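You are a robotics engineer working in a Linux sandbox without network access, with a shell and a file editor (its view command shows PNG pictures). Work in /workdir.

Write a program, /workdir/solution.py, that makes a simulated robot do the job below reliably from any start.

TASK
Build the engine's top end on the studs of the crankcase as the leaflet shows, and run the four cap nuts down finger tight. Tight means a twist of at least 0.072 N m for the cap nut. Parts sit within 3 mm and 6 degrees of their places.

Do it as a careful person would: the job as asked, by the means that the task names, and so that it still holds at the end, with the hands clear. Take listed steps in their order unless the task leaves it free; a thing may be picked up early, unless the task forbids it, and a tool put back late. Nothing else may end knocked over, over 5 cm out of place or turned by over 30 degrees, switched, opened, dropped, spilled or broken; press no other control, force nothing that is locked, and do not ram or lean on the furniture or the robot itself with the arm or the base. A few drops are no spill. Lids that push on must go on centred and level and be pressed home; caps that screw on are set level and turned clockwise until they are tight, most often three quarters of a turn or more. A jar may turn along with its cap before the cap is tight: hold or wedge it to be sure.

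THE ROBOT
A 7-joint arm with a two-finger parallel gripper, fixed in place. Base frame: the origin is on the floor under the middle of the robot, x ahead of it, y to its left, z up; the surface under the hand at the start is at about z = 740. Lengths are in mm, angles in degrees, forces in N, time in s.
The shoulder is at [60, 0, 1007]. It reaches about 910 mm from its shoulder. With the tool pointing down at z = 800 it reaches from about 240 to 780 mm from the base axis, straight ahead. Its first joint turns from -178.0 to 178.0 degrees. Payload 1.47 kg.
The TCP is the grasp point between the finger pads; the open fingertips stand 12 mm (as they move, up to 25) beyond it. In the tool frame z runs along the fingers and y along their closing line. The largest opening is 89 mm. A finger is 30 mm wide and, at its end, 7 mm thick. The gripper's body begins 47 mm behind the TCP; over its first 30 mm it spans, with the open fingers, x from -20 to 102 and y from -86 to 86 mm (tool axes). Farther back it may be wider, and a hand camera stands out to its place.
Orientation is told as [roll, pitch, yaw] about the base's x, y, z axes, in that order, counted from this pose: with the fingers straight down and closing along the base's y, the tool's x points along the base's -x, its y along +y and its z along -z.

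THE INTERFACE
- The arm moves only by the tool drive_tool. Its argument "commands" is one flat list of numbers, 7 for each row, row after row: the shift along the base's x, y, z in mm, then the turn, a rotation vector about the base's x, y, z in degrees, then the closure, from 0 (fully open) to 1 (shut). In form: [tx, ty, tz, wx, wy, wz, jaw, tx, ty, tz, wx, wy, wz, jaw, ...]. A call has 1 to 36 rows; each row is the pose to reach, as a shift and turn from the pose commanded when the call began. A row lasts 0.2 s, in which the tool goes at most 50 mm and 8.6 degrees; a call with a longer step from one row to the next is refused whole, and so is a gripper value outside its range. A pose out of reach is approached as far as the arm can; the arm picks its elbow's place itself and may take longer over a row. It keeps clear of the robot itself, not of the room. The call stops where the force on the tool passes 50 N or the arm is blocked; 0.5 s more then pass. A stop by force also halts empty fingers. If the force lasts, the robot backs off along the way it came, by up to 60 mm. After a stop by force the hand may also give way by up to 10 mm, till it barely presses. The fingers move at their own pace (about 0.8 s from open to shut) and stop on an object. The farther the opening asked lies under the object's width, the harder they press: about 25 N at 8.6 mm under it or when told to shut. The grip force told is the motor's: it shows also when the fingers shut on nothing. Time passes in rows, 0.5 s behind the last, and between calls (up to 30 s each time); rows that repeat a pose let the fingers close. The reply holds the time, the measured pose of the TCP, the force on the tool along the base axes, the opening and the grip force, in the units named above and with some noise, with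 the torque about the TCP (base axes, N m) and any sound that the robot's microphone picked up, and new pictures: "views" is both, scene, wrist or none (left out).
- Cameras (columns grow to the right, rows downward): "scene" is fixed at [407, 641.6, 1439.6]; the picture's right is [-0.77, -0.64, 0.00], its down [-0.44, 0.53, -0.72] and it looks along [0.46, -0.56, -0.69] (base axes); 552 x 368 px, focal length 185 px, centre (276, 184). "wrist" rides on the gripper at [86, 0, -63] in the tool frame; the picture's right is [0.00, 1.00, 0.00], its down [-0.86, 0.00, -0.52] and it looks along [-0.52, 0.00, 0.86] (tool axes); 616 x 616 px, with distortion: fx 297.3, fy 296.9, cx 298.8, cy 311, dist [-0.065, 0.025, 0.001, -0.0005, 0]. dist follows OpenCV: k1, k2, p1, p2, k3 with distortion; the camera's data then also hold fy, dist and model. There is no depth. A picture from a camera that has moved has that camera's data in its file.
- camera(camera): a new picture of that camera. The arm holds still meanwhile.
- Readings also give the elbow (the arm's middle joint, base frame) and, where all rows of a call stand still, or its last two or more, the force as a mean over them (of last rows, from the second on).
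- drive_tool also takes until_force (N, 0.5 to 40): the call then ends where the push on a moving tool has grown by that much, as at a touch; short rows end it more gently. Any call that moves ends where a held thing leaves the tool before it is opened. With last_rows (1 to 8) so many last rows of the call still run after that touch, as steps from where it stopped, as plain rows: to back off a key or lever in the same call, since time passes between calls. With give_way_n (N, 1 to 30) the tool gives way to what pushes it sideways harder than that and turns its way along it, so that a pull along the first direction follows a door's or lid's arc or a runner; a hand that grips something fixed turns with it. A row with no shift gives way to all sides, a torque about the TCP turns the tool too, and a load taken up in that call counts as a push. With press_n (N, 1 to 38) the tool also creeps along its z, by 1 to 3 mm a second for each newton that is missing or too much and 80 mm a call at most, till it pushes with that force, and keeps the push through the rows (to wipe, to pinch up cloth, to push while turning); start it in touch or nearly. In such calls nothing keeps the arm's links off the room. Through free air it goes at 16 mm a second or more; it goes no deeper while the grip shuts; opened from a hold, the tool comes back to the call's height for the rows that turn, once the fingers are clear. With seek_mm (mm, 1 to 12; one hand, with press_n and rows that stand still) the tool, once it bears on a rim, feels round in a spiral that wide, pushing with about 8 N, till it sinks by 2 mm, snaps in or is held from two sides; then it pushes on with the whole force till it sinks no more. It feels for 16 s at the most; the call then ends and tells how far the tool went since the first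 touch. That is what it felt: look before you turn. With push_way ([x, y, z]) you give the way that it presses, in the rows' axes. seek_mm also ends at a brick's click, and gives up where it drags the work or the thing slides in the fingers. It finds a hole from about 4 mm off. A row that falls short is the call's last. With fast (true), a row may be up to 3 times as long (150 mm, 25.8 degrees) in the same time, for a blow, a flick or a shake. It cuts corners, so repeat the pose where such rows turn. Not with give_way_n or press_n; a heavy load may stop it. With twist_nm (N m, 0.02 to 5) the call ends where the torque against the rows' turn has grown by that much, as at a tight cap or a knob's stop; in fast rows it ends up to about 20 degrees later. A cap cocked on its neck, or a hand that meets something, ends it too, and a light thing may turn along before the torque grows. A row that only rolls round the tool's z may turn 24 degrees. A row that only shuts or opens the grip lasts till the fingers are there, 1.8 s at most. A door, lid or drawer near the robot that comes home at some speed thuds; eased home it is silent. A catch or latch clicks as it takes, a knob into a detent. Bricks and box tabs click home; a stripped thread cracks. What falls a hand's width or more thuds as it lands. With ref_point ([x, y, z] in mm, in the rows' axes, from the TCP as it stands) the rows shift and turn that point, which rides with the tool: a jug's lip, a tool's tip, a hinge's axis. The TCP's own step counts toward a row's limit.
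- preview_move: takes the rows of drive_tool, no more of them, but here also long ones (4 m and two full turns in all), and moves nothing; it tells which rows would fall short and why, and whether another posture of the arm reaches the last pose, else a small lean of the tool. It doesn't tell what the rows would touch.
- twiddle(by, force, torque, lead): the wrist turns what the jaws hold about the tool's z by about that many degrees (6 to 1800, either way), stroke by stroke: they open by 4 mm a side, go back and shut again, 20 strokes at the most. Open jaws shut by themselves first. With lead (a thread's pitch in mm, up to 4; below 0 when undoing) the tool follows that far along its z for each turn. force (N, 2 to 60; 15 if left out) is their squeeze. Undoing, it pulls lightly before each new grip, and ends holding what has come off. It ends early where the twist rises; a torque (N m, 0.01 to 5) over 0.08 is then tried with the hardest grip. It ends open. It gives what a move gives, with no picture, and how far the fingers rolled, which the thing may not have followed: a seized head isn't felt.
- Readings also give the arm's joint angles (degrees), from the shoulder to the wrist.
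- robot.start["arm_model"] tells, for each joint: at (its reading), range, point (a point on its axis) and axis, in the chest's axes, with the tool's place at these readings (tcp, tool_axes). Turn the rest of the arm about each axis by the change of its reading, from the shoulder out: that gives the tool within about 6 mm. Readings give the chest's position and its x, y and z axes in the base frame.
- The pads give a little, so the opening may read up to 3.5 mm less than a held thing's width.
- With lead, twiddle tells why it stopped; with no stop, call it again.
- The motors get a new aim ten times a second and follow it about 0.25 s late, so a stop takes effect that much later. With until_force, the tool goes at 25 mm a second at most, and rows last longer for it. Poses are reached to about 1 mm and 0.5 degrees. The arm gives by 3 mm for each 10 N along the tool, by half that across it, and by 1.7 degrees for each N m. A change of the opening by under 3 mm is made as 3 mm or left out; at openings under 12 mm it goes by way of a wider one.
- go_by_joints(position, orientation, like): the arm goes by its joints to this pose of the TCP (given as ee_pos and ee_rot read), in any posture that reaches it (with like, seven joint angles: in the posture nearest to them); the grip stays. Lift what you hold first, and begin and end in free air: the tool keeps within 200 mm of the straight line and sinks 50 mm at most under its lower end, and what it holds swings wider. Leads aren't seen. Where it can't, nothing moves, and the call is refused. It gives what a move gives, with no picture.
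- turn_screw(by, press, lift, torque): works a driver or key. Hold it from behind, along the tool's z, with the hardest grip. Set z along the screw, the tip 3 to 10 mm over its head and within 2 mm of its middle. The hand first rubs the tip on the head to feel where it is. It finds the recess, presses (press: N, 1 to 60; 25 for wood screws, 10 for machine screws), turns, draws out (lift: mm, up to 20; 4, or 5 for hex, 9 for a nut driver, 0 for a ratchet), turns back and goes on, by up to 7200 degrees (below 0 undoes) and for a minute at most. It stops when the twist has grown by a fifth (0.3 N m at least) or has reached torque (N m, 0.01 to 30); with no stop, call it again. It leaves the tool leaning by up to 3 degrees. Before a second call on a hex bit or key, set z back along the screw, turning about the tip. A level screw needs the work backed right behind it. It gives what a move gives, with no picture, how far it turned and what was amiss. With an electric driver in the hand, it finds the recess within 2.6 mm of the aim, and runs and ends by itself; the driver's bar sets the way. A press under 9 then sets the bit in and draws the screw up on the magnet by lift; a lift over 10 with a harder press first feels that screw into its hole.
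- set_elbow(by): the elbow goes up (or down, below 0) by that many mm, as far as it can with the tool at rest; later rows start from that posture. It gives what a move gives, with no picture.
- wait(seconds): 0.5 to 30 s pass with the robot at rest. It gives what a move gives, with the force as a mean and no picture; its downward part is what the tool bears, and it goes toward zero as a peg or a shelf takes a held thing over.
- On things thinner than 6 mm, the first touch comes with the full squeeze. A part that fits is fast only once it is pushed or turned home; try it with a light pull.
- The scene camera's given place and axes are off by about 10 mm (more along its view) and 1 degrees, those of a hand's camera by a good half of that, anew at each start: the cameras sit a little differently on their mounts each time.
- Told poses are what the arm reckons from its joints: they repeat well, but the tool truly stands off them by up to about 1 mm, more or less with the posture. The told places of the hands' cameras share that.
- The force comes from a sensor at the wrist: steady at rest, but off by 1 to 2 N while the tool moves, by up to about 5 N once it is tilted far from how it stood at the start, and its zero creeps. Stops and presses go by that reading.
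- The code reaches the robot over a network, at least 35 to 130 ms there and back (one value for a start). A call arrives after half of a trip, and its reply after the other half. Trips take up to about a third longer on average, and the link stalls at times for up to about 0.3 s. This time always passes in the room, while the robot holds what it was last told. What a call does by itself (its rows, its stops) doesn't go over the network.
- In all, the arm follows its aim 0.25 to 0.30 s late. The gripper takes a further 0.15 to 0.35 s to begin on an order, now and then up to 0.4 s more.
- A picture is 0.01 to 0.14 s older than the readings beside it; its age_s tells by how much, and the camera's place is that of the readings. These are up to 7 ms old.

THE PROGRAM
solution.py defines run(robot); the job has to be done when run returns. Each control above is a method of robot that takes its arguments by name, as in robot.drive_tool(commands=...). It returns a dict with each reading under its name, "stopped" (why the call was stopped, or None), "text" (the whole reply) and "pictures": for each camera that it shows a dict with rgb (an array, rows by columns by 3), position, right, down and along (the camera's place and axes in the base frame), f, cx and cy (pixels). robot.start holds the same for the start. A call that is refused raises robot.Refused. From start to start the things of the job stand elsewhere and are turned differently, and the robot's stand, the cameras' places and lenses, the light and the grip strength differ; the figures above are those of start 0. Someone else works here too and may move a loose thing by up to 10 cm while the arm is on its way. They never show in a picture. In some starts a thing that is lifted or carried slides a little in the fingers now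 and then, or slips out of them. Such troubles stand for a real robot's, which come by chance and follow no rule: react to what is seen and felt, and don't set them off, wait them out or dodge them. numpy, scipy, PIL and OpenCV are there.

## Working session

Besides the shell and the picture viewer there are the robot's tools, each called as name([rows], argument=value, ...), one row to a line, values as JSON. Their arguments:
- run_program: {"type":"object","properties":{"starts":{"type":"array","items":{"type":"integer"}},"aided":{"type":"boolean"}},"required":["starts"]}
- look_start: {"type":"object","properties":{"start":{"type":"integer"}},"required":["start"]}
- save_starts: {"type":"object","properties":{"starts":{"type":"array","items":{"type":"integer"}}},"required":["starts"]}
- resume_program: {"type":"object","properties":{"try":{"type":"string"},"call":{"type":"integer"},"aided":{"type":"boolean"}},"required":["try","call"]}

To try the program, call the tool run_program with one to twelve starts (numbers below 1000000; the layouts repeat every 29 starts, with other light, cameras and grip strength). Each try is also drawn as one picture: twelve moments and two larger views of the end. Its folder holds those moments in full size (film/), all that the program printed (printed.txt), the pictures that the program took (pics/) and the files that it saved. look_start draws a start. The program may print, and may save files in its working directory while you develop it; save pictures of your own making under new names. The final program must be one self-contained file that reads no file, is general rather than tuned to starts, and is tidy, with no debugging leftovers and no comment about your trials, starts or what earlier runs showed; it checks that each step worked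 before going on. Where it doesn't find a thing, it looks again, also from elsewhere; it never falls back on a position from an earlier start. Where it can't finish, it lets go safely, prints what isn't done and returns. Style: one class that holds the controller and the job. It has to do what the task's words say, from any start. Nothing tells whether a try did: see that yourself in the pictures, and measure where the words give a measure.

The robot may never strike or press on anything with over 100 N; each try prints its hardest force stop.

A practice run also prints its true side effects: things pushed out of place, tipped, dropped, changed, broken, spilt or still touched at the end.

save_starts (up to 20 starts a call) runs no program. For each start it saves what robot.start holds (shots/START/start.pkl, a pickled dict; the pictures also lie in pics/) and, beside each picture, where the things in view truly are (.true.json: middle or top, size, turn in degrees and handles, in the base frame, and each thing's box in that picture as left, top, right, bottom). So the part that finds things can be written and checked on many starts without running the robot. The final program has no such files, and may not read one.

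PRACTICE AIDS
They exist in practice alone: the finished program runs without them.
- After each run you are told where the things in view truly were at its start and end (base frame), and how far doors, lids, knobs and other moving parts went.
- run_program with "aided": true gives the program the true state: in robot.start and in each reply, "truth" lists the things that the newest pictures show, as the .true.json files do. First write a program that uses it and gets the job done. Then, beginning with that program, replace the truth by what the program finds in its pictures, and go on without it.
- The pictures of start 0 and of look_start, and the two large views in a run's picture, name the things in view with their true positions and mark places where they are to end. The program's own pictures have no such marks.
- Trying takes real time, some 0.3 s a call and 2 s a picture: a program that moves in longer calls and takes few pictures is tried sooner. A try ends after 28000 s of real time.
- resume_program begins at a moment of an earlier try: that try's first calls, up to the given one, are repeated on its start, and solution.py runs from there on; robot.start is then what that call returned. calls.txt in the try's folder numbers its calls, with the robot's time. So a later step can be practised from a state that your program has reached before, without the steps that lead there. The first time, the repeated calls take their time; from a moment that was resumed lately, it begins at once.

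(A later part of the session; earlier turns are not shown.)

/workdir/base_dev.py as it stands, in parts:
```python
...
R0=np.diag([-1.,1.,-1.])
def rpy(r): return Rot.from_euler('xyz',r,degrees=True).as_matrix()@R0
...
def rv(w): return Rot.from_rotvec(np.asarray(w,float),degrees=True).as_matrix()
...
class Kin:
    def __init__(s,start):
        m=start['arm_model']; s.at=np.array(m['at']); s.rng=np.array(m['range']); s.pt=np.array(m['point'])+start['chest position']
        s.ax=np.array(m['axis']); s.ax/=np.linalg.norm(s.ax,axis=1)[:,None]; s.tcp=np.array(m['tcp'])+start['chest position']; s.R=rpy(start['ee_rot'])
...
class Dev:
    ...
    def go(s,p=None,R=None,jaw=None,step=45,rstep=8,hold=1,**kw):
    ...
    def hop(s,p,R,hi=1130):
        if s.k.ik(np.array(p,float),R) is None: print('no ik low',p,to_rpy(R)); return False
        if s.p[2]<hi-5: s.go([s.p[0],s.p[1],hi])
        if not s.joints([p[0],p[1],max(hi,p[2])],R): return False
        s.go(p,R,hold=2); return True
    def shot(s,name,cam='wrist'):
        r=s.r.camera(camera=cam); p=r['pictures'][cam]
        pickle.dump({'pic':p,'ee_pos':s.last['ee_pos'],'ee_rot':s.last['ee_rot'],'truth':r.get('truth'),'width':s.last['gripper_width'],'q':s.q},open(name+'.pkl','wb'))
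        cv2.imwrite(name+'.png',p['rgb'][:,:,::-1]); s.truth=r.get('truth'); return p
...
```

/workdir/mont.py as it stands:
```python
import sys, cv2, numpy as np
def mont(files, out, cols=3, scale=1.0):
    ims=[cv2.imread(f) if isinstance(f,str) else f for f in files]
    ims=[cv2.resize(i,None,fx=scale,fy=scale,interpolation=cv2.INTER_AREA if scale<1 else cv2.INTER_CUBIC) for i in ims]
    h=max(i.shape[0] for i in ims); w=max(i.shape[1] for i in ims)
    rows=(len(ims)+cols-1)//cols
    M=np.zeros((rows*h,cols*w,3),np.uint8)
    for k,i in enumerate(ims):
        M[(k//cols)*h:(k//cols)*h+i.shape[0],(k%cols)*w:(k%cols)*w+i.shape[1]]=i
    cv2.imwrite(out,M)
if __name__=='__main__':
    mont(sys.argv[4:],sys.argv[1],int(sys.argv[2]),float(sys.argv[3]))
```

View /workdir/v/a.png

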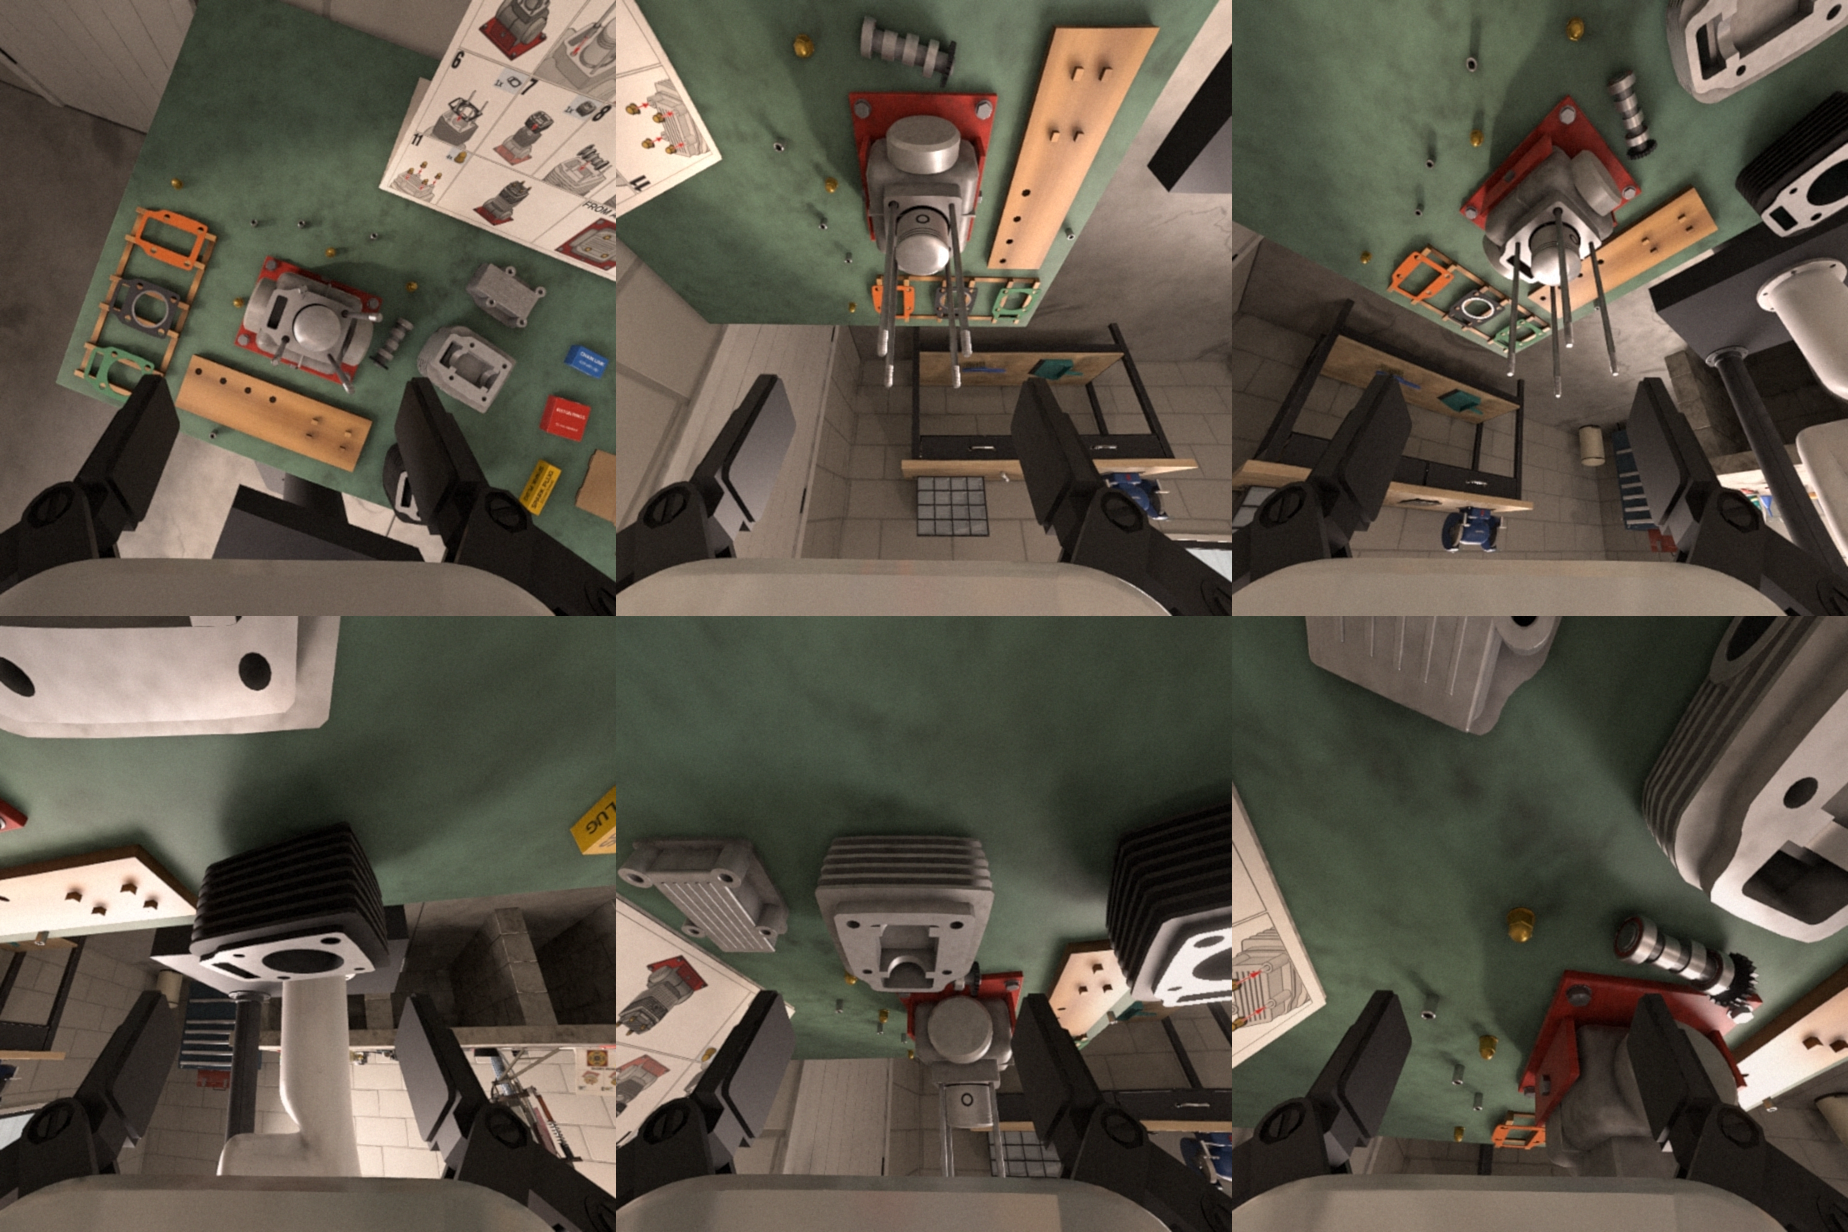

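View /workdir/runs/005_start0/film.png

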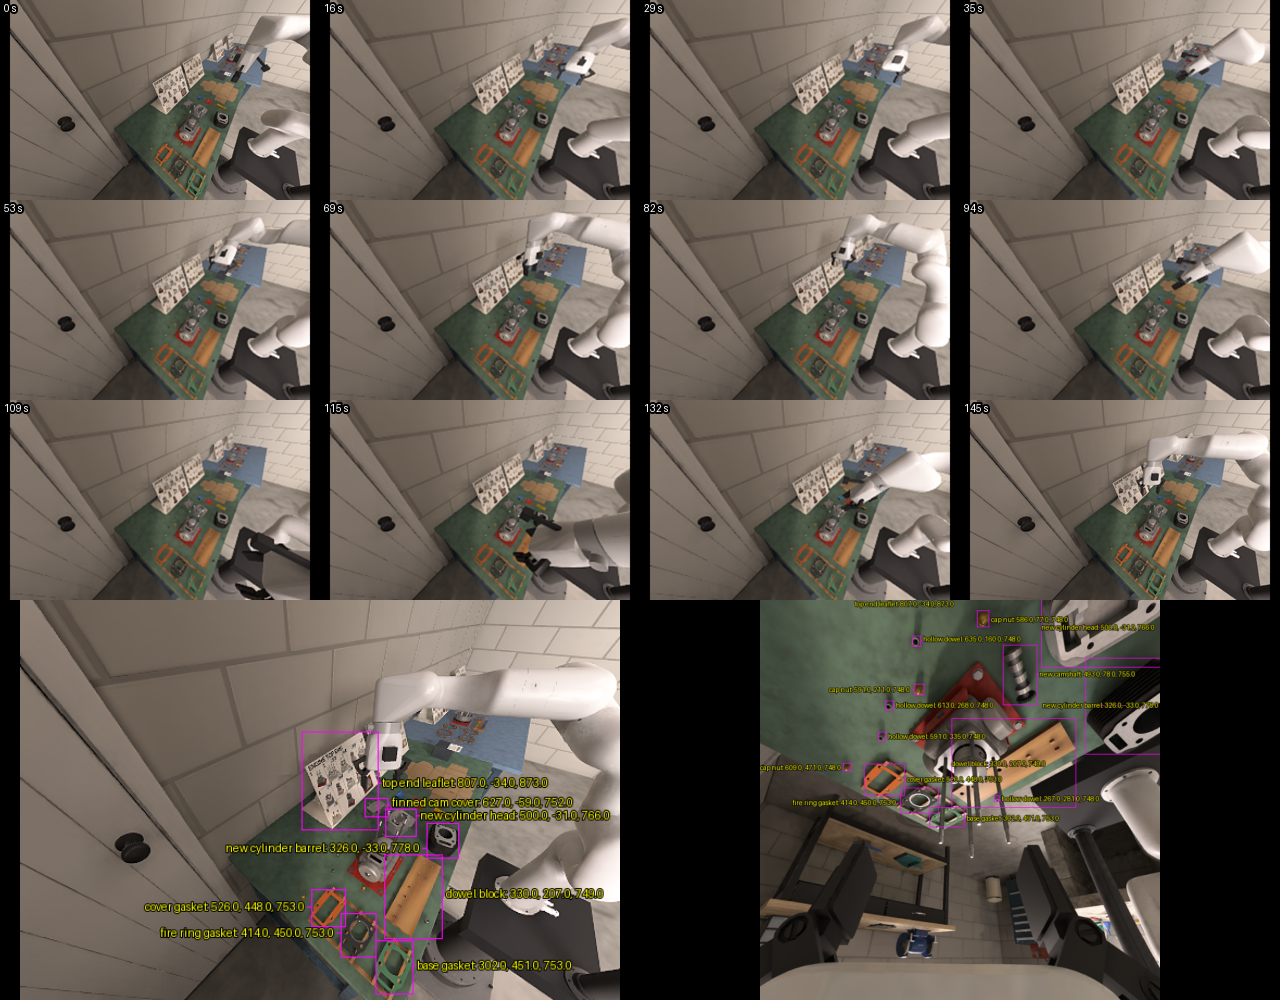

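```bash
cd /workdir; cat > vis_dev.py <<'E'
import numpy as np, cv2, pickle, glob
from scipy.spatial.transform import Rotation as Rot
from scipy.optimize import least_squares
from base_dev import rpy, rv
class View:
    def __init__(s,f,cal=np.zeros(6)):
        d=pickle.load(open(f,'rb')); s.d=d; p=d['pic']; s.name=f; s.rgb=p['rgb']
        s.K=np.array([[p['f'],0,p['cx']],[0,p.get('fy',p['f']),p['cy']],[0,0,1]]); s.D=np.array(p.get('dist',np.zeros(5)),float)
        M=np.array([p['right'],p['down'],p['along']]).T; u,_,v=np.linalg.svd(M); s.R0=u@v; s.c0=np.array(p['position'],float); s.set(cal)
    def set(s,cal): s.R=s.R0@rv(cal[3:6]); s.c=s.c0+s.R0@cal[:3]
    def proj(s,P):
        P=np.asarray(P,float); q=(P-s.c)@s.R; x=q[...,0]/q[...,2]; y=q[...,1]/q[...,2]; r=x*x+y*y; k1,k2,p1,p2,k3=s.D
        g=1+k1*r+k2*r*r+k3*r**3
        return np.stack([(x*g+2*p1*x*y+p2*(r+2*x*x))*s.K[0,0]+s.K[0,2],(y*g+p1*(r+2*y*y)+2*p2*x*y)*s.K[1,1]+s.K[1,2]],-1)
    def norm(s,uv):
        n=cv2.undistortPointsIter(np.asarray(uv,float).reshape(-1,1,2),s.K,s.D,None,None,(3,30,1e-9)).reshape(-1,2); return np.c_[n,np.ones(len(n))]
    def rays(s,uv):
        d=s.norm(uv)@s.R.T; return d/np.linalg.norm(d,axis=1)[:,None]
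    def onz(s,uv,z):
        d=s.rays(uv); return s.c+d*((z-s.c[2])/d[:,2])[:,None]
    def plane(s,o,ex,ey,xr,yr,res):
        X,Y=np.meshgrid(np.arange(xr[0],xr[1],res),np.arange(yr[1],yr[0],-res))
        uv=s.proj(np.asarray(o)+X[...,None]*np.asarray(ex)+Y[...,None]*np.asarray(ey)).astype(np.float32)
        return cv2.remap(s.rgb,uv[...,0],uv[...,1],cv2.INTER_CUBIC)
def grid(im,xr,yr,res,step=10):
    im=np.ascontiguousarray(im[:,:,::-1]); o=im.copy()
    for x in range(int(np.ceil(xr[0]/step))*step,int(xr[1]),step):
        u=int(round((x-xr[0])/res)); cv2.line(o,(u,0),(u,o.shape[0]),(255,255,0),1); cv2.putText(im,str(x),(u+2,12),0,.4,(0,255,255)); cv2.putText(o,str(x),(u+2,12),0,.4,(0,255,255))
    for y in range(int(np.ceil(yr[0]/step))*step,int(yr[1]),step):
        v=int(round((yr[1]-y)/res)); cv2.line(o,(0,v),(o.shape[1],v),(255,255,0),1); cv2.putText(im,str(y),(2,v-2),0,.4,(0,255,255)); cv2.putText(o,str(y),(2,v-2),0,.4,(0,255,255))
    return cv2.addWeighted(im,.7,o,.3,0)
def tri(views,uvs):
    A=np.zeros((3,3));b=np.zeros(3)
    for v,uv in zip(views,uvs):
        d=v.rays([uv])[0]; M=np.eye(3)-np.outer(d,d); A+=M; b+=M@v.c
    P=np.linalg.solve(A,b); return P,[np.round(v.proj(P)-uv,1) for v,uv in zip(views,uvs)]
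E
cat > cal0.py <<'E'
from vis_dev import *
import itertools
V=[View(f) for f in sorted(glob.glob('runs/00[345]_start0/*.pkl'))]
for v in V[:50:8]:
    R=rpy(v.d['ee_rot']); print(np.round(R.T@(v.c0-v.d['ee_pos']),2),np.round(Rot.from_matrix(R.T@v.R0).as_euler('xyz',degrees=True),2))
sift=cv2.SIFT_create(contrastThreshold=0.02,enable_precise_upscale=True)
mask=np.full((616,616),255,np.uint8); mask[545:]=0; mask[365:,:195]=0; mask[365:,385:]=0
for v in V:
    k,v.des=sift.detectAndCompute(cv2.cvtColor(v.rgb,cv2.COLOR_RGB2GRAY),mask); v.uv=np.array([p.pt for p in k]); v.n=v.norm(v.uv)
bf=cv2.BFMatcher(); I=[];J=[];A=[];B=[]
for i,j in itertools.combinations(range(len(V)),2):
    m=[a for a,b in bf.knnMatch(V[i].des,V[j].des,k=2) if a.distance<.7*b.distance]
    if len(m)<8 or np.linalg.norm(V[i].c-V[j].c)<20: continue
    for a in m[:150]: I.append(i);J.append(j);A.append(V[i].n[a.queryIdx]);B.append(V[j].n[a.trainIdx])
I=np.array(I);J=np.array(J);A=np.array(A);B=np.array(B); print(len(I))
R0s=np.array([v.R0 for v in V]); C0=np.array([v.c0 for v in V])
def res(x):
    R=R0s@rv(x[3:6]); C=C0+R0s@x[:3]
    a=A.copy();b=B.copy()
    if len(x)>6: a[:,:2]*=1+x[6]/100; b[:,:2]*=1+x[6]/100
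    a=np.einsum('nij,nj->ni',R[I],a); b=np.einsum('nij,nj->ni',R[J],b); t=C[J]-C[I]
    n1=np.cross(t,b); n2=np.cross(t,a)
    e=(a*n1).sum(1); g1=np.einsum('nji,nj->ni',R[I],n1)[:,:2]; g2=np.einsum('nji,nj->ni',R[J],n2)[:,:2]
    return 297*e/np.sqrt((g1**2).sum(1)+(g2**2).sum(1))
for n in (6,7):
  x=np.zeros(n)
  for sc in (5,2,.7): x=least_squares(res,x,loss='cauchy',f_scale=sc).x
  r=res(x); print(np.round(x,3),np.median(np.abs(r)),(np.abs(r)<1).mean())
  if n==6: np.save('cal0.npy',x)
E
python3 cal0.py
```

```text
[ 86.7    0.1  -64.15] [-3.118e+01  6.000e-02  9.002e+01]
[ 87.13   0.57 -63.63] [-3.118e+01  2.000e-02  9.002e+01]
[ 85.17   0.24 -63.32] [-3.114e+01 -7.000e-02  9.002e+01]
[ 85.22   0.52 -63.64] [-3.113e+01  2.000e-02  8.998e+01]
[ 86.67  -0.98 -63.35] [-3.116e+01  3.000e-02  9.000e+01]
[ 85.4   -0.32 -64.09] [-3.115e+01 -8.000e-02  9.000e+01]
[ 86.74  -0.8  -63.36] [-3.117e+01 -3.000e-02  9.005e+01]
31649
[ 4.542 -1.859 -6.811 -0.646 -0.026 -0.656] 40.41675733653184 0.32576068754147053
[ 4.547 -1.847 -6.871 -0.641 -0.028 -0.656 -0.034] 40.440396178764935 0.32582388069133306
```

```bash
cd /workdir; python3 - <<'E'
from vis_dev import *
V=[View(f) for f in sorted(glob.glob('runs/005_start0/*.pkl'))]
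for v in V:
    R=rpy(v.d['ee_rot']); print(v.name[16:],v.d['ee_pos'],v.d['ee_rot'],np.round(v.c0-v.d['ee_pos']-R@[86,0,-63.5],2), v.d['pic']['age_s'])
import pickle
for s in range(0,20,3):
    d=pickle.load(open(f'shots/{s}/start.pkl','rb')); p=d['pictures']['wrist']; R=rpy(d['ee_rot'])
    M=np.array([p['right'],p['down'],p['along']]).T
    print(s,np.round(R.T@(p['position']-d['ee_pos']),2),np.round(Rot.from_matrix(R.T@M).as_euler('xyz',degrees=True),2),p['f'],p['fy'],p['cx'],p['cy'],p['dist'])
E
```

```text
barrel_s.pkl [388.7, -48.1, 865.8] [-0.1, -33.9, 166.8] [-0.85  0.2   0.16] 0.038
barrel_s2.pkl [339.5, -90.2, 871.7] [0.0, -28.7, 103.0] [-1.03  0.41 -0.3 ] 0.032
barrel_top1.pkl [325.4, 8.2, 868.0] [0.1, 31.2, 90.0] [-1.01 -0.03  0.53] 0.049
barrel_top2.pkl [325.6, -74.2, 867.2] [0.2, 31.5, -90.0] [-0.98  0.65  0.22] 0.023
block1.pkl [329.8, 194.9, 924.6] [0.0, 21.2, -90.0] [-1.    0.68  0.4 ] 0.021
cam_top.pkl [451.8, 69.8, 827.1] [0.4, 31.2, -179.9] [-0.77  0.09  0.04] 0.03
case_s1.pkl [490.3, 113.1, 1051.3] [0.1, -23.8, 89.8] [-0.85  0.31  0.41] 0.052
case_s4.pkl [563.5, 156.9, 1061.7] [0.0, -18.9, 135.0] [-1.18  0.18  0.28] 0.05
case_top.pkl [451.3, 215.5, 1091.4] [-0.1, 31.3, -160.1] [-0.71  0.42  0.56] 0.043
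case_top2.pkl [475.7, 267.7, 1091.3] [0.3, 31.4, 110.4] [-0.87 -0.22  0.39] 0.021
cover_s.pkl [626.8, -73.2, 827.7] [-0.1, -13.9, 90.2] [-1.03  0.24  0.32] 0.024
cover_top.pkl [586.2, -59.1, 816.5] [0.1, 31.4, -179.9] [-0.82  0.32  0.19] 0.051
g1_top.pkl [261.0, 450.0, 794.2] [0.0, 31.2, -179.9] [-0.67  0.23  0.23] 0.037
g2_top.pkl [372.3, 449.4, 794.3] [0.0, 31.4, -180.0] [-0.52  0.3   0.29] 0.049
g3_top.pkl [484.6, 448.1, 794.1] [0.0, 31.3, 180.0] [-0.69  0.1   0.36] 0.051
head_s.pkl [489.2, -81.5, 855.5] [0.1, -23.8, 78.0] [-1.42  0.36  0.41] 0.026
head_s2.pkl [534.7, -38.8, 863.7] [-0.1, -13.8, 167.9] [-0.95  0.19 -0.15] 0.021
head_top0.pkl [458.7, -30.3, 844.1] [0.2, 31.3, -179.9] [-0.59  0.41  0.36] 0.025
head_top1.pkl [500.2, 9.3, 843.3] [0.1, 31.2, 89.9] [-1.14  0.17  0.13] 0.031
head_top2.pkl [499.7, -71.4, 842.8] [0.0, 31.3, -90.0] [-0.8   0.71  0.26] 0.031
nut_s.pkl [585.4, 75.6, 813.8] [0.2, -8.8, 100.3] [-1.05  0.24  0.2 ] 0.046
0 [ 87.2   0.4 -63.7] [-3.118e+01  5.000e-02  9.000e+01] 297.3 296.9 298.8 311.0 [-0.065   0.025   0.001  -0.0005  0.    ]
3 [ 86.8    0.75 -63.7 ] [-3.111e+01  9.000e-02  9.011e+01] 297.3 296.9 298.8 311.0 [-0.065   0.025   0.001  -0.0005  0.    ]
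6 [ 85.3    0.31 -63.7 ] [-31.12   0.1   90.03] 297.3 296.9 298.8 311.0 [-0.065   0.025   0.001  -0.0005  0.    ]
9 [ 85.29  -0.2  -63.45] [-31.12  -0.11  90.03] 297.3 296.9 298.8 311.0 [-0.065   0.025   0.001  -0.0005  0.    ]
12 [ 85.5   0.5 -63.6] [-31.19  -0.    90.04] 297.3 296.9 298.8 311.0 [-0.065   0.025   0.001  -0.0005  0.    ]
15 [ 86.89  -0.26 -63.45] [-31.11   0.1   89.99] 297.3 296.9 298.8 311.0 [-0.065   0.025   0.001  -0.0005  0.    ]
18 [ 85.9   0.5 -63.6] [-3.114e+01 -5.000e-02  9.002e+01] 297.3 296.9 298.8 311.0 [-0.065   0.025   0.001  -0.0005  0.    ]
```

```bash
cd /workdir; cat > meas.py <<'E'
from vis_dev import *
from mont import mont
cal=np.load('cal0.npy')
def top(f,c,yaw,z,res=.2,xr=(-62,62),yr=(-50,50)):
    v=View('runs/005_start0/'+f+'.pkl',cal); a=np.radians(yaw)
    return grid(v.plane([c[0],c[1],z],[np.cos(a),np.sin(a),0],[-np.sin(a),np.cos(a),0],xr,yr,res),xr,yr,res)
if __name__=='__main__':
  mont([top('barrel_top1',(326,-33),-77,816),top('head_top0',(500,-31),-102,792),top('cover_top',(627,-59),-102,765),
      top('g1_top',(302,451),-91,753),top('g2_top',(414,450),-91,753.5),top('g3_top',(526,448),-91,753)],'v/a.png',3)
E
python3 meas.py
```

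```text
(no output)
```

View /workdir/v/a.png

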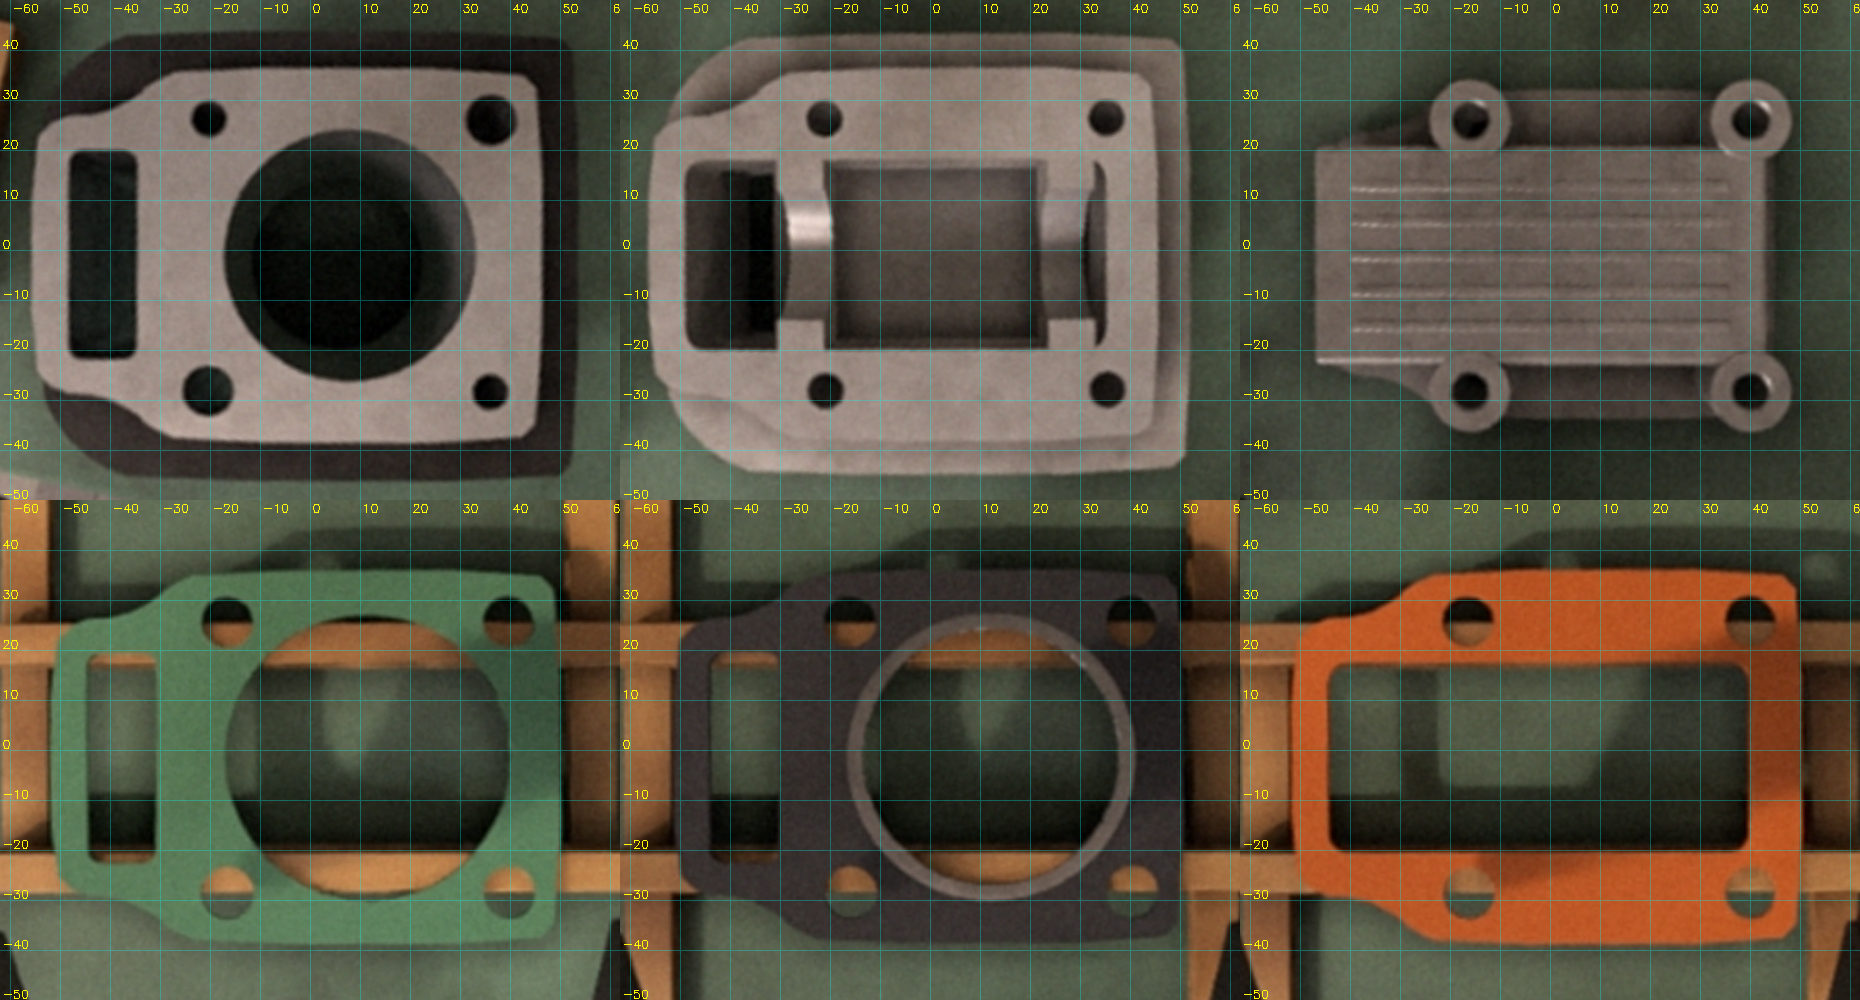

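```bash
cd /workdir; cat > m2.py <<'E'
from meas import *
L=lambda n: View('runs/005_start0/'+n+'.pkl',cal)
a,b=L('case_s1'),L('case_s4')
S=[]
for u,v in [((266,356),(337,348)),((351,356),(381,375)),((273,386),(278,375)),((341,386),(325,397))]:
    P,e=tri([a,b],[u,v]); print(np.round(P,1),e); S.append(P)
c=np.mean(S,0); print(c)
def side(v,o,ex,xr,yr,res): return grid(v.plane([o[0],o[1],0],ex,[0,0,1],xr,yr,res),xr,yr,res,20)
ims=[side(a,[c[0],c[1]-28],[1,0,0],(-80,80),(730,1030),.35)]
t=L('case_top')
for z in (850,):
    xr=(-140,140);yr=(-100,100); ims.append(grid(t.plane([c[0],c[1],z],[0,-1,0],[1,0,0],(-80,80),(-60,60),.25),(-80,80),(-60,60),.25))
ims.append(grid(t.plane([c[0],c[1],748],[0,-1,0],[1,0,0],(-140,140),(-200,100),.4),(-140,140),(-200,100),.4,20))
mont(ims,'v/a.png',3)
E
python3 m2.py
```

```text
[505.3 173.5 995.6] [array([0.2, 0.5]), array([ 0. , -0.5])]
[451.2 175.  994.2] [array([0.1, 0.3]), array([ 0. , -0.3])]
[504.8 229.8 994.5] [array([0.1, 0.3]), array([ 0. , -0.3])]
[450.7 230.4 994.3] [array([0.2, 0.9]), array([ 0. , -0.8])]
[478.02883234 202.16800859 994.67324792]
```

View /workdir/v/a.png

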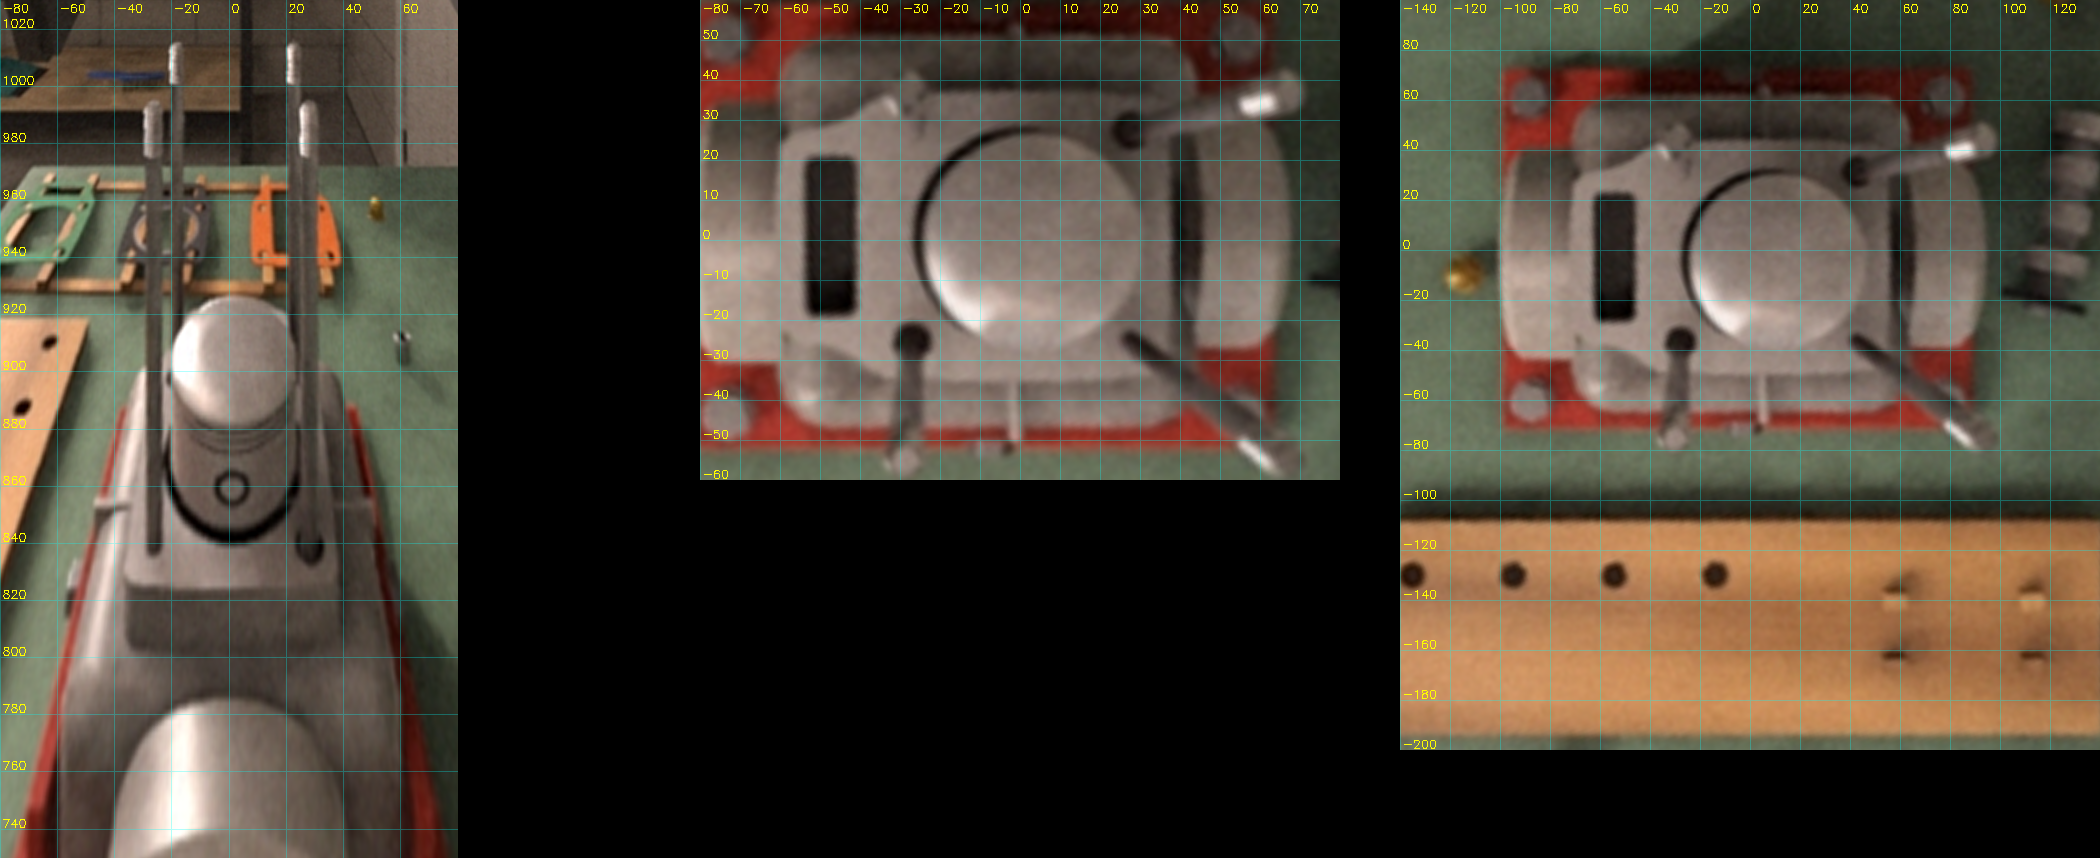

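```bash
cd /workdir
cat base_dev.py > solution.py; cat >> solution.py <<'E'
def jaw(w): return 1-w/88.8
def run(robot):
    d=Dev(robot); t0=time.time()
    C=np.array([478.9,201.9,0]); 
    for i,y in enumerate((90,150,210,270)):
        d.hop(C+[0,0,1030],rpy([0,0,y]),hi=1060); d.shot(f'stud{i}')
    d.jaw=jaw(76)
    for off in (0,8,-8,50):
        d.go(C+[0,off,1030]); d.go(C+[0,off,975]); 
        d.go(C+[0,off,890],step=8,until_force=3); print('probe',off,d.p,d.f,d.w,d.last['ft_torque']); d.go(d.p+[0,0,10]); d.go(C+[0,off,1030])
    for j in (.25,.5,.75,.85,.9,1):
        d.go(jaw=j,hold=3); print(j,d.w); d.shot(f'jaw{int(j*100)}')
    d.jaw=jaw(30)
    d.hop([613.9,267.7,790],rpy([0,0,110]),hi=1060); d.shot('dow0')
    d.go([613.9,267.7,769]); d.go([613.9,267.7,769]); print(d.p)
    d.go(jaw=1,hold=3); print(d.last['text']); d.shot('dow1')
    d.go(d.p+[0,0,50]); d.shot('dow2')
    S=C+[-27,28,0]
    d.hop(S+[0,0,1032],rpy([0,0,180]),hi=1060); d.go(S+[0,0,1032]); d.shot('dow3')
    d.go(S+[0,0,965],step=4,until_force=3); print(d.last['text']); d.shot('dow4')
    d.go(jaw=jaw(25),hold=3); print(d.last['text']); d.go(S+[0,0,1060]);d.shot('dow5')
    d.jaw=0
    G=np.array([302.9-0.2,451-11.5,0])
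    d.hop(G+[0,0,810],rpy([0,0,-91]),hi=1060); d.go(G+[0,0,763]); d.go(G+[0,0,763]); d.shot('gas0')
    for w in (80,76,74,73,72):
        d.go(jaw=jaw(w),hold=3); print(w,d.w,d.last['gripper_force'],d.f,d.p)
    d.shot('gas1'); d.go(d.p+[0,0,40]); d.shot('gas2'); print(d.w,d.last['gripper_force'],d.f, [t for t in d.truth if 'base' in t['name']])
    d.hop(C+[0,0,1025],rpy([0,0,-90.3]),hi=1060); d.go(C+[0,0,1025]); d.shot('gas3')
    d.go(C+[0,0,890],step=8,until_force=3); print(d.last['text']); d.shot('gas4')
    d.go(jaw=0,hold=3); print(d.last['text']); d.go(C+[0,0,1060]); d.shot('gas5'); print(d.truth)
    print(time.time()-t0)
E
```

```text
(no output)
```

run_program(starts=[0], aided=true)

```text
start 0: the program ran to its end; ended at 108 s after 90 calls; force stops 0; side effects: none; picture: runs/006_start0/film.png
truly, at the start (base frame, mm): new cylinder barrel middle [326.0, -33.0, 778.0], turned -77.0 degrees; new cylinder head middle [500.0, -31.0, 766.0], turned -102.0 degrees; finned cam cover middle [627.0, -59.0, 752.0], turned -102.0 degrees; base gasket middle [302.0, 451.0, 753.0], turned -91.0 degrees; fire ring gasket middle [414.0, 450.0, 753.0], turned -91.0 degrees; cover gasket middle [526.0, 448.0, 753.0], turned -91.0 degrees; hollow dowel middle [635.0, 160.0, 748.0], turned -62.0 degrees; hollow dowel middle [591.0, 335.0, 748.0], turned -40.0 degrees; hollow dowel middle [613.0, 268.0, 748.0], turned 28.0 degrees; hollow dowel middle [267.0, 281.0, 748.0], turned 21.0 degrees; new camshaft middle [493.0, 78.0, 755.0], turned -14.0 degrees; cap nut middle [609.0, 471.0, 748.0], turned 132.0 degrees; cap nut middle [591.0, 211.0, 748.0], turned 117.0 degrees; cap nut middle [586.0, 77.0, 748.0], turned 155.0 degrees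; spark plug box middle [365.0, -225.0, 750.0], turned -6.0 degrees; piston ring box middle [480.0, -225.0, 748.0], turned -86.0 degrees
truly, at the end (base frame, mm): new cylinder barrel middle [326.0, -33.0, 778.0], turned -77.0 degrees; new cylinder head middle [500.0, -31.0, 766.0], turned -102.0 degrees; finned cam cover middle [627.0, -59.0, 752.0], turned -102.0 degrees; base gasket middle [480.0, 214.0, 845.0], turned -90.0 degrees; fire ring gasket middle [414.0, 450.0, 753.0], turned -91.0 degrees; cover gasket middle [526.0, 448.0, 753.0], turned -91.0 degrees; hollow dowel middle [635.0, 160.0, 748.0], turned -62.0 degrees; hollow dowel middle [591.0, 335.0, 748.0], turned -40.0 degrees; hollow dowel middle [453.0, 228.0, 840.0], turned 98.0 degrees; hollow dowel middle [267.0, 281.0, 748.0], turned 21.0 degrees; new camshaft middle [493.0, 78.0, 755.0], turned -14.0 degrees; cap nut middle [470.0, 316.0, 748.0], turned -78.0 degrees; cap nut middle [591.0, 211.0, 748.0], turned 117.0 degrees; cap nut middle [586.0, 77.0, 748.0], turned 155.0 degrees; dowel block middle [330.0, 207.0, 749.0], turned -90.0 degrees; gasket rest middle [414.0, 449.0, 746.0], turned -91.0 degrees
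, 59.4, -64.2]
elbow: [108.0, 22.9, 1300.1]
joints allow a turn about the tool's z of: [230.0, -110.0]
chest position: [0.1, -0.2, 1007.0]
chest axes: [[1.0, 0.0, 0.0], [0.0, 1.0, 0.0], [0.0, 0.0, 1.0]]
[{'name': 'new cylinder barrel', 'centre': [326.0, -33.0, 778.0], 'size': [110.0, 92.0, 76.0], 'yaw': -77.0, 'tilt': 0, 'foot_top_z': [740.0, 816.0]}, {'name': 'new cylinder head', 'centre': [500.0, -31.0, 766.0], 'size': [110.0, 92.0, 52.0], 'yaw': -102.0, 'tilt': 0, 'foot_top_z': [740.0, 792.0]}, {'name': 'finned cam cover', 'centre': [627.0, -59.0, 752.0], 'size': [101.0, 74.0, 25.0], 'yaw': -102.0, 'tilt': 0, 'foot_top_z': [740.0, 765.0]}, {'name': 'base gasket', 'centre': [480.0, 214.0, 845.0], 'size': [101.0, 74.0, 1.0], 'yaw': -90.0, 'tilt': 7, 'foot_top_z': [840.0, 850.0]}, {'name': 'fire ring gasket', 'centre': [414.0, 450.0, 753.0], 'size': [101.0, 74.0, 2.0], 'yaw': -91.0, 'tilt': 0, 'foot_top_z': [752.0, 753.0]}, {'name': 'cover gasket', 'centre': [526.0, 448.0, 753.0], 'size': [101.0, 74.0, 1.0], 'yaw': -91.0, 'tilt': 0, 'foot_top_z': [752.0, 753.0]}, {'name': 'hollow dowel', 'centre': [635.0, 160.0, 748.0], 'size': [10.0, 10.0, 16.0], 'yaw': -62.0, 'tilt': 0, 'foot_top_z': [740.0, 756.0]}, {'name': 'hollow dowel', 'centre': [591.0, 335.0, 748.0], 'size': [10.0, 10.0, 16.0], 'yaw': -40.0, 'tilt': 0, 'foot_top_z': [740.0, 756.0]}, {'name': 'hollow dowel', 'centre': [453.0, 228.0, 840.0], 'size': [10.0, 10.0, 16.0], 'yaw': 98.0, 'tilt': 4, 'foot_top_z': [831.0, 848.0]}, {'name': 'hollow dowel', 'centre': [267.0, 281.0, 748.0], 'size': [10.0, 10.0, 16.0], 'yaw': 21.0, 'tilt': 0, 'foot_top_z': [740.0, 756.0]}, {'name': 'new camshaft', 'centre': [493.0, 78.0, 755.0], 'size': [80.0, 32.0, 32.0], 'yaw': -14.0, 'tilt': 2, 'foot_top_z': [737.0, 772.0]}, {'name': 'cap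 nut', 'centre': [470.0, 316.0, 748.0], 'size': [16.0, 16.0, 17.0], 'yaw': -78.0, 'tilt': 0, 'foot_top_z': [740.0, 757.0]}, {'name': 'cap nut', 'centre': [591.0, 211.0, 748.0], 'size': [16.0, 16.0, 17.0], 'yaw': 117.0, 'tilt': 0, 'foot_top_z': [740.0, 757.0]}, {'name': 'cap nut', 'centre': [586.0, 77.0, 748.0], 'size': [16.0, 16.0, 17.0], 'yaw': 155.0, 'tilt': 0, 'foot_top_z': [740.0, 757.0]}, {'name': 'dowel block', 'centre': [330.0, 207.0, 749.0], 'size': [290.0, 84.0, 19.0], 'yaw': -90.0, 'tilt': 0, 'foot_top_z': [740.0, 759.0]}, {'name': 'gasket rest', 'centre': [414.0, 449.0, 746.0], 'size': [132.0, 278.0, 12.0], 'yaw': -91.0, 'tilt': 0, 'foot_top_z': [740.0, 752.0]}]
80.84247255325317
```

```bash
cd /workdir/runs/006*; grep -v "chest\|elbow\|joint" printed.txt | cut -c1-300 | head -70; python3 ../../mont.py ../../v/a.png 3 1 stud1.png dow2.png dow3.png gas1.png gas4.png gas5.png
```

```text
STOP stopped in row 5: the force on the tool changed by as much as was asked; the commanded pose now lies on the row's line, as far along as the tool got [479.5 201.6 947.2] [0.4 0.3 0.7]
probe 0 [479.5 201.6 947.2] [0.4 0.3 0.7] 76.0 [-0.03, 0.05, 0.0]
STOP stopped in row 5: the force on the tool changed by as much as was asked; the commanded pose now lies on the row's line, as far along as the tool got [478.9 210.  947.1] [-0.6 -0.2  0.2]
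probe 8 [478.9 210.  947.1] [-0.6 -0.2  0.2] 76.0 [0.01, -0.06, 0.01]
STOP stopped in row 6: the force on the tool changed by as much as was asked; the commanded pose now lies on the row's line, as far along as the tool got [479.  194.3 941.2] [-0.2  0.7  1.5]
probe -8 [479.  194.3 941.2] [-0.2  0.7  1.5] 76.0 [-0.05, 0.0, -0.03]
STOP stopped in row 8: the force on the tool changed by as much as was asked; the commanded pose now lies on the row's line, as far along as the tool got [478.4 253.  926.7] [-0.8  2.5 -1. ]
probe 50 [478.4 253.  926.7] [-0.8  2.5 -1. ] 76.0 [-0.11, -0.1, -0.1]
0.25 66.8
0.5 44.8
0.75 22.0
0.85 12.8
0.9 8.0
1 0.0
[614.6 267.9 769.1]
t: 66.2
ee_pos: [614.5, 267.9, 769.0]
ee_rot: [0.1, 0.1, 109.8]
wrist_force: [0.0, -0.2, 0.1]
mean force: [0.04, -0.26, 0.12]
ft_torque: [0.04, -0.01, -0.01]
gripper_width: 10.0
gripper_force: 24.5
STOP stopped in row 5: the force on the tool changed by as much as was asked; the commanded pose now lies on the row's line, as far along as the tool got [ 452.6  229.6 1022. ] [-0.1 -0.6 -0.1]
t: 75.5
ee_pos: [452.6, 229.6, 1022.0]
ee_rot: [-0.1, 0.1, 179.8]
wrist_force: [-0.1, -0.6, -0.1]
ft_torque: [-0.03, -0.03, -0.02]
gripper_width: 10.0
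gripper_force: 24.6
stopped in row 5: the force on the tool changed by as much as was asked; the commanded pose now lies on the row's line, as far along as the tool got
t: 77.3
ee_pos: [452.0, 230.6, 1022.0]
ee_rot: [-0.1, 0.1, 179.8]
wrist_force: [0.0, -0.2, -0.2]
mean force: [0.02, -0.4, -0.13]
ft_torque: [0.04, 0.01, -0.01]
gripper_width: 25.2
gripper_force: 0.1
heard: thud
80 80.4 0.0 [-0.5  0.2  0. ] [302.5 439.5 763. ]
76 76.4 0.1 [-0.3  0.1  0.1] [302.5 439.5 763. ]
74 74.0 0.5 [-0.5  0.1  0. ] [302.5 439.5 763. ]
73 74.0 0.6 [-0.4  0.2  0.1] [302.5 439.5 763. ]
72 74.0 17.7 [-0.3  0.2  0.7] [302.6 439.6 763.4]
74.0 17.9 [-0.3  0.2 -0.3] [{'name': 'base gasket', 'centre': [303.0, 452.0, 793.0], 'size': [101.0, 74.0, 1.0], 'yaw': -91.0, 'tilt': 0, 'foot_top_z': [792.0, 794.0]}]
STOP stopped in row 11: the force on the tool changed by as much as was asked; the commanded pose now lies on the row's line, as far along as the tool got [479.  202.7 947. ] [0.6 0.3 0.8]
t: 104.9
ee_pos: [479.0, 202.7, 947.0]
ee_rot: [0.2, 0.3, -90.2]
wrist_force: [0.6, 0.3, 0.8]
ft_torque: [0.0, 0.05, -0.02]
gripper_width: 74.0
gripper_force: 17.6
stopped in row 11: the force on the tool changed by as much as was asked; the commanded pose now lies on the row's line, as far along as the tool got
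t: 106.8
ee_pos: [478.8, 202.6, 947.0]
ee_rot: [0.2, 0.3, -90.2]
wrist_force: [0.0, 0.1, 0.2]
mean force: [-0.09, 0.16, 0.29]
ft_torque: [-0.01, 0.01, 0.0]
gripper_width: 88.8
gripper_force: 0.0
[{'name': 'new cylinder barrel', 'centre': [326.0, -33.0, 778.0], 'size': [110.0, 92.0, 76.0], 'yaw': -77.0, 'tilt': 0, 'foot_top_z': [740.0, 816.0]}, {'name': 'new cylinder head', 'centre': [500.0, -31.0, 766.0], 'size': [110.0, 92.0, 52.0], 'yaw': -102.0, 'tilt': 0, 'foot_top_z': [740.0, 792.0]}, 
80.84247255325317
```

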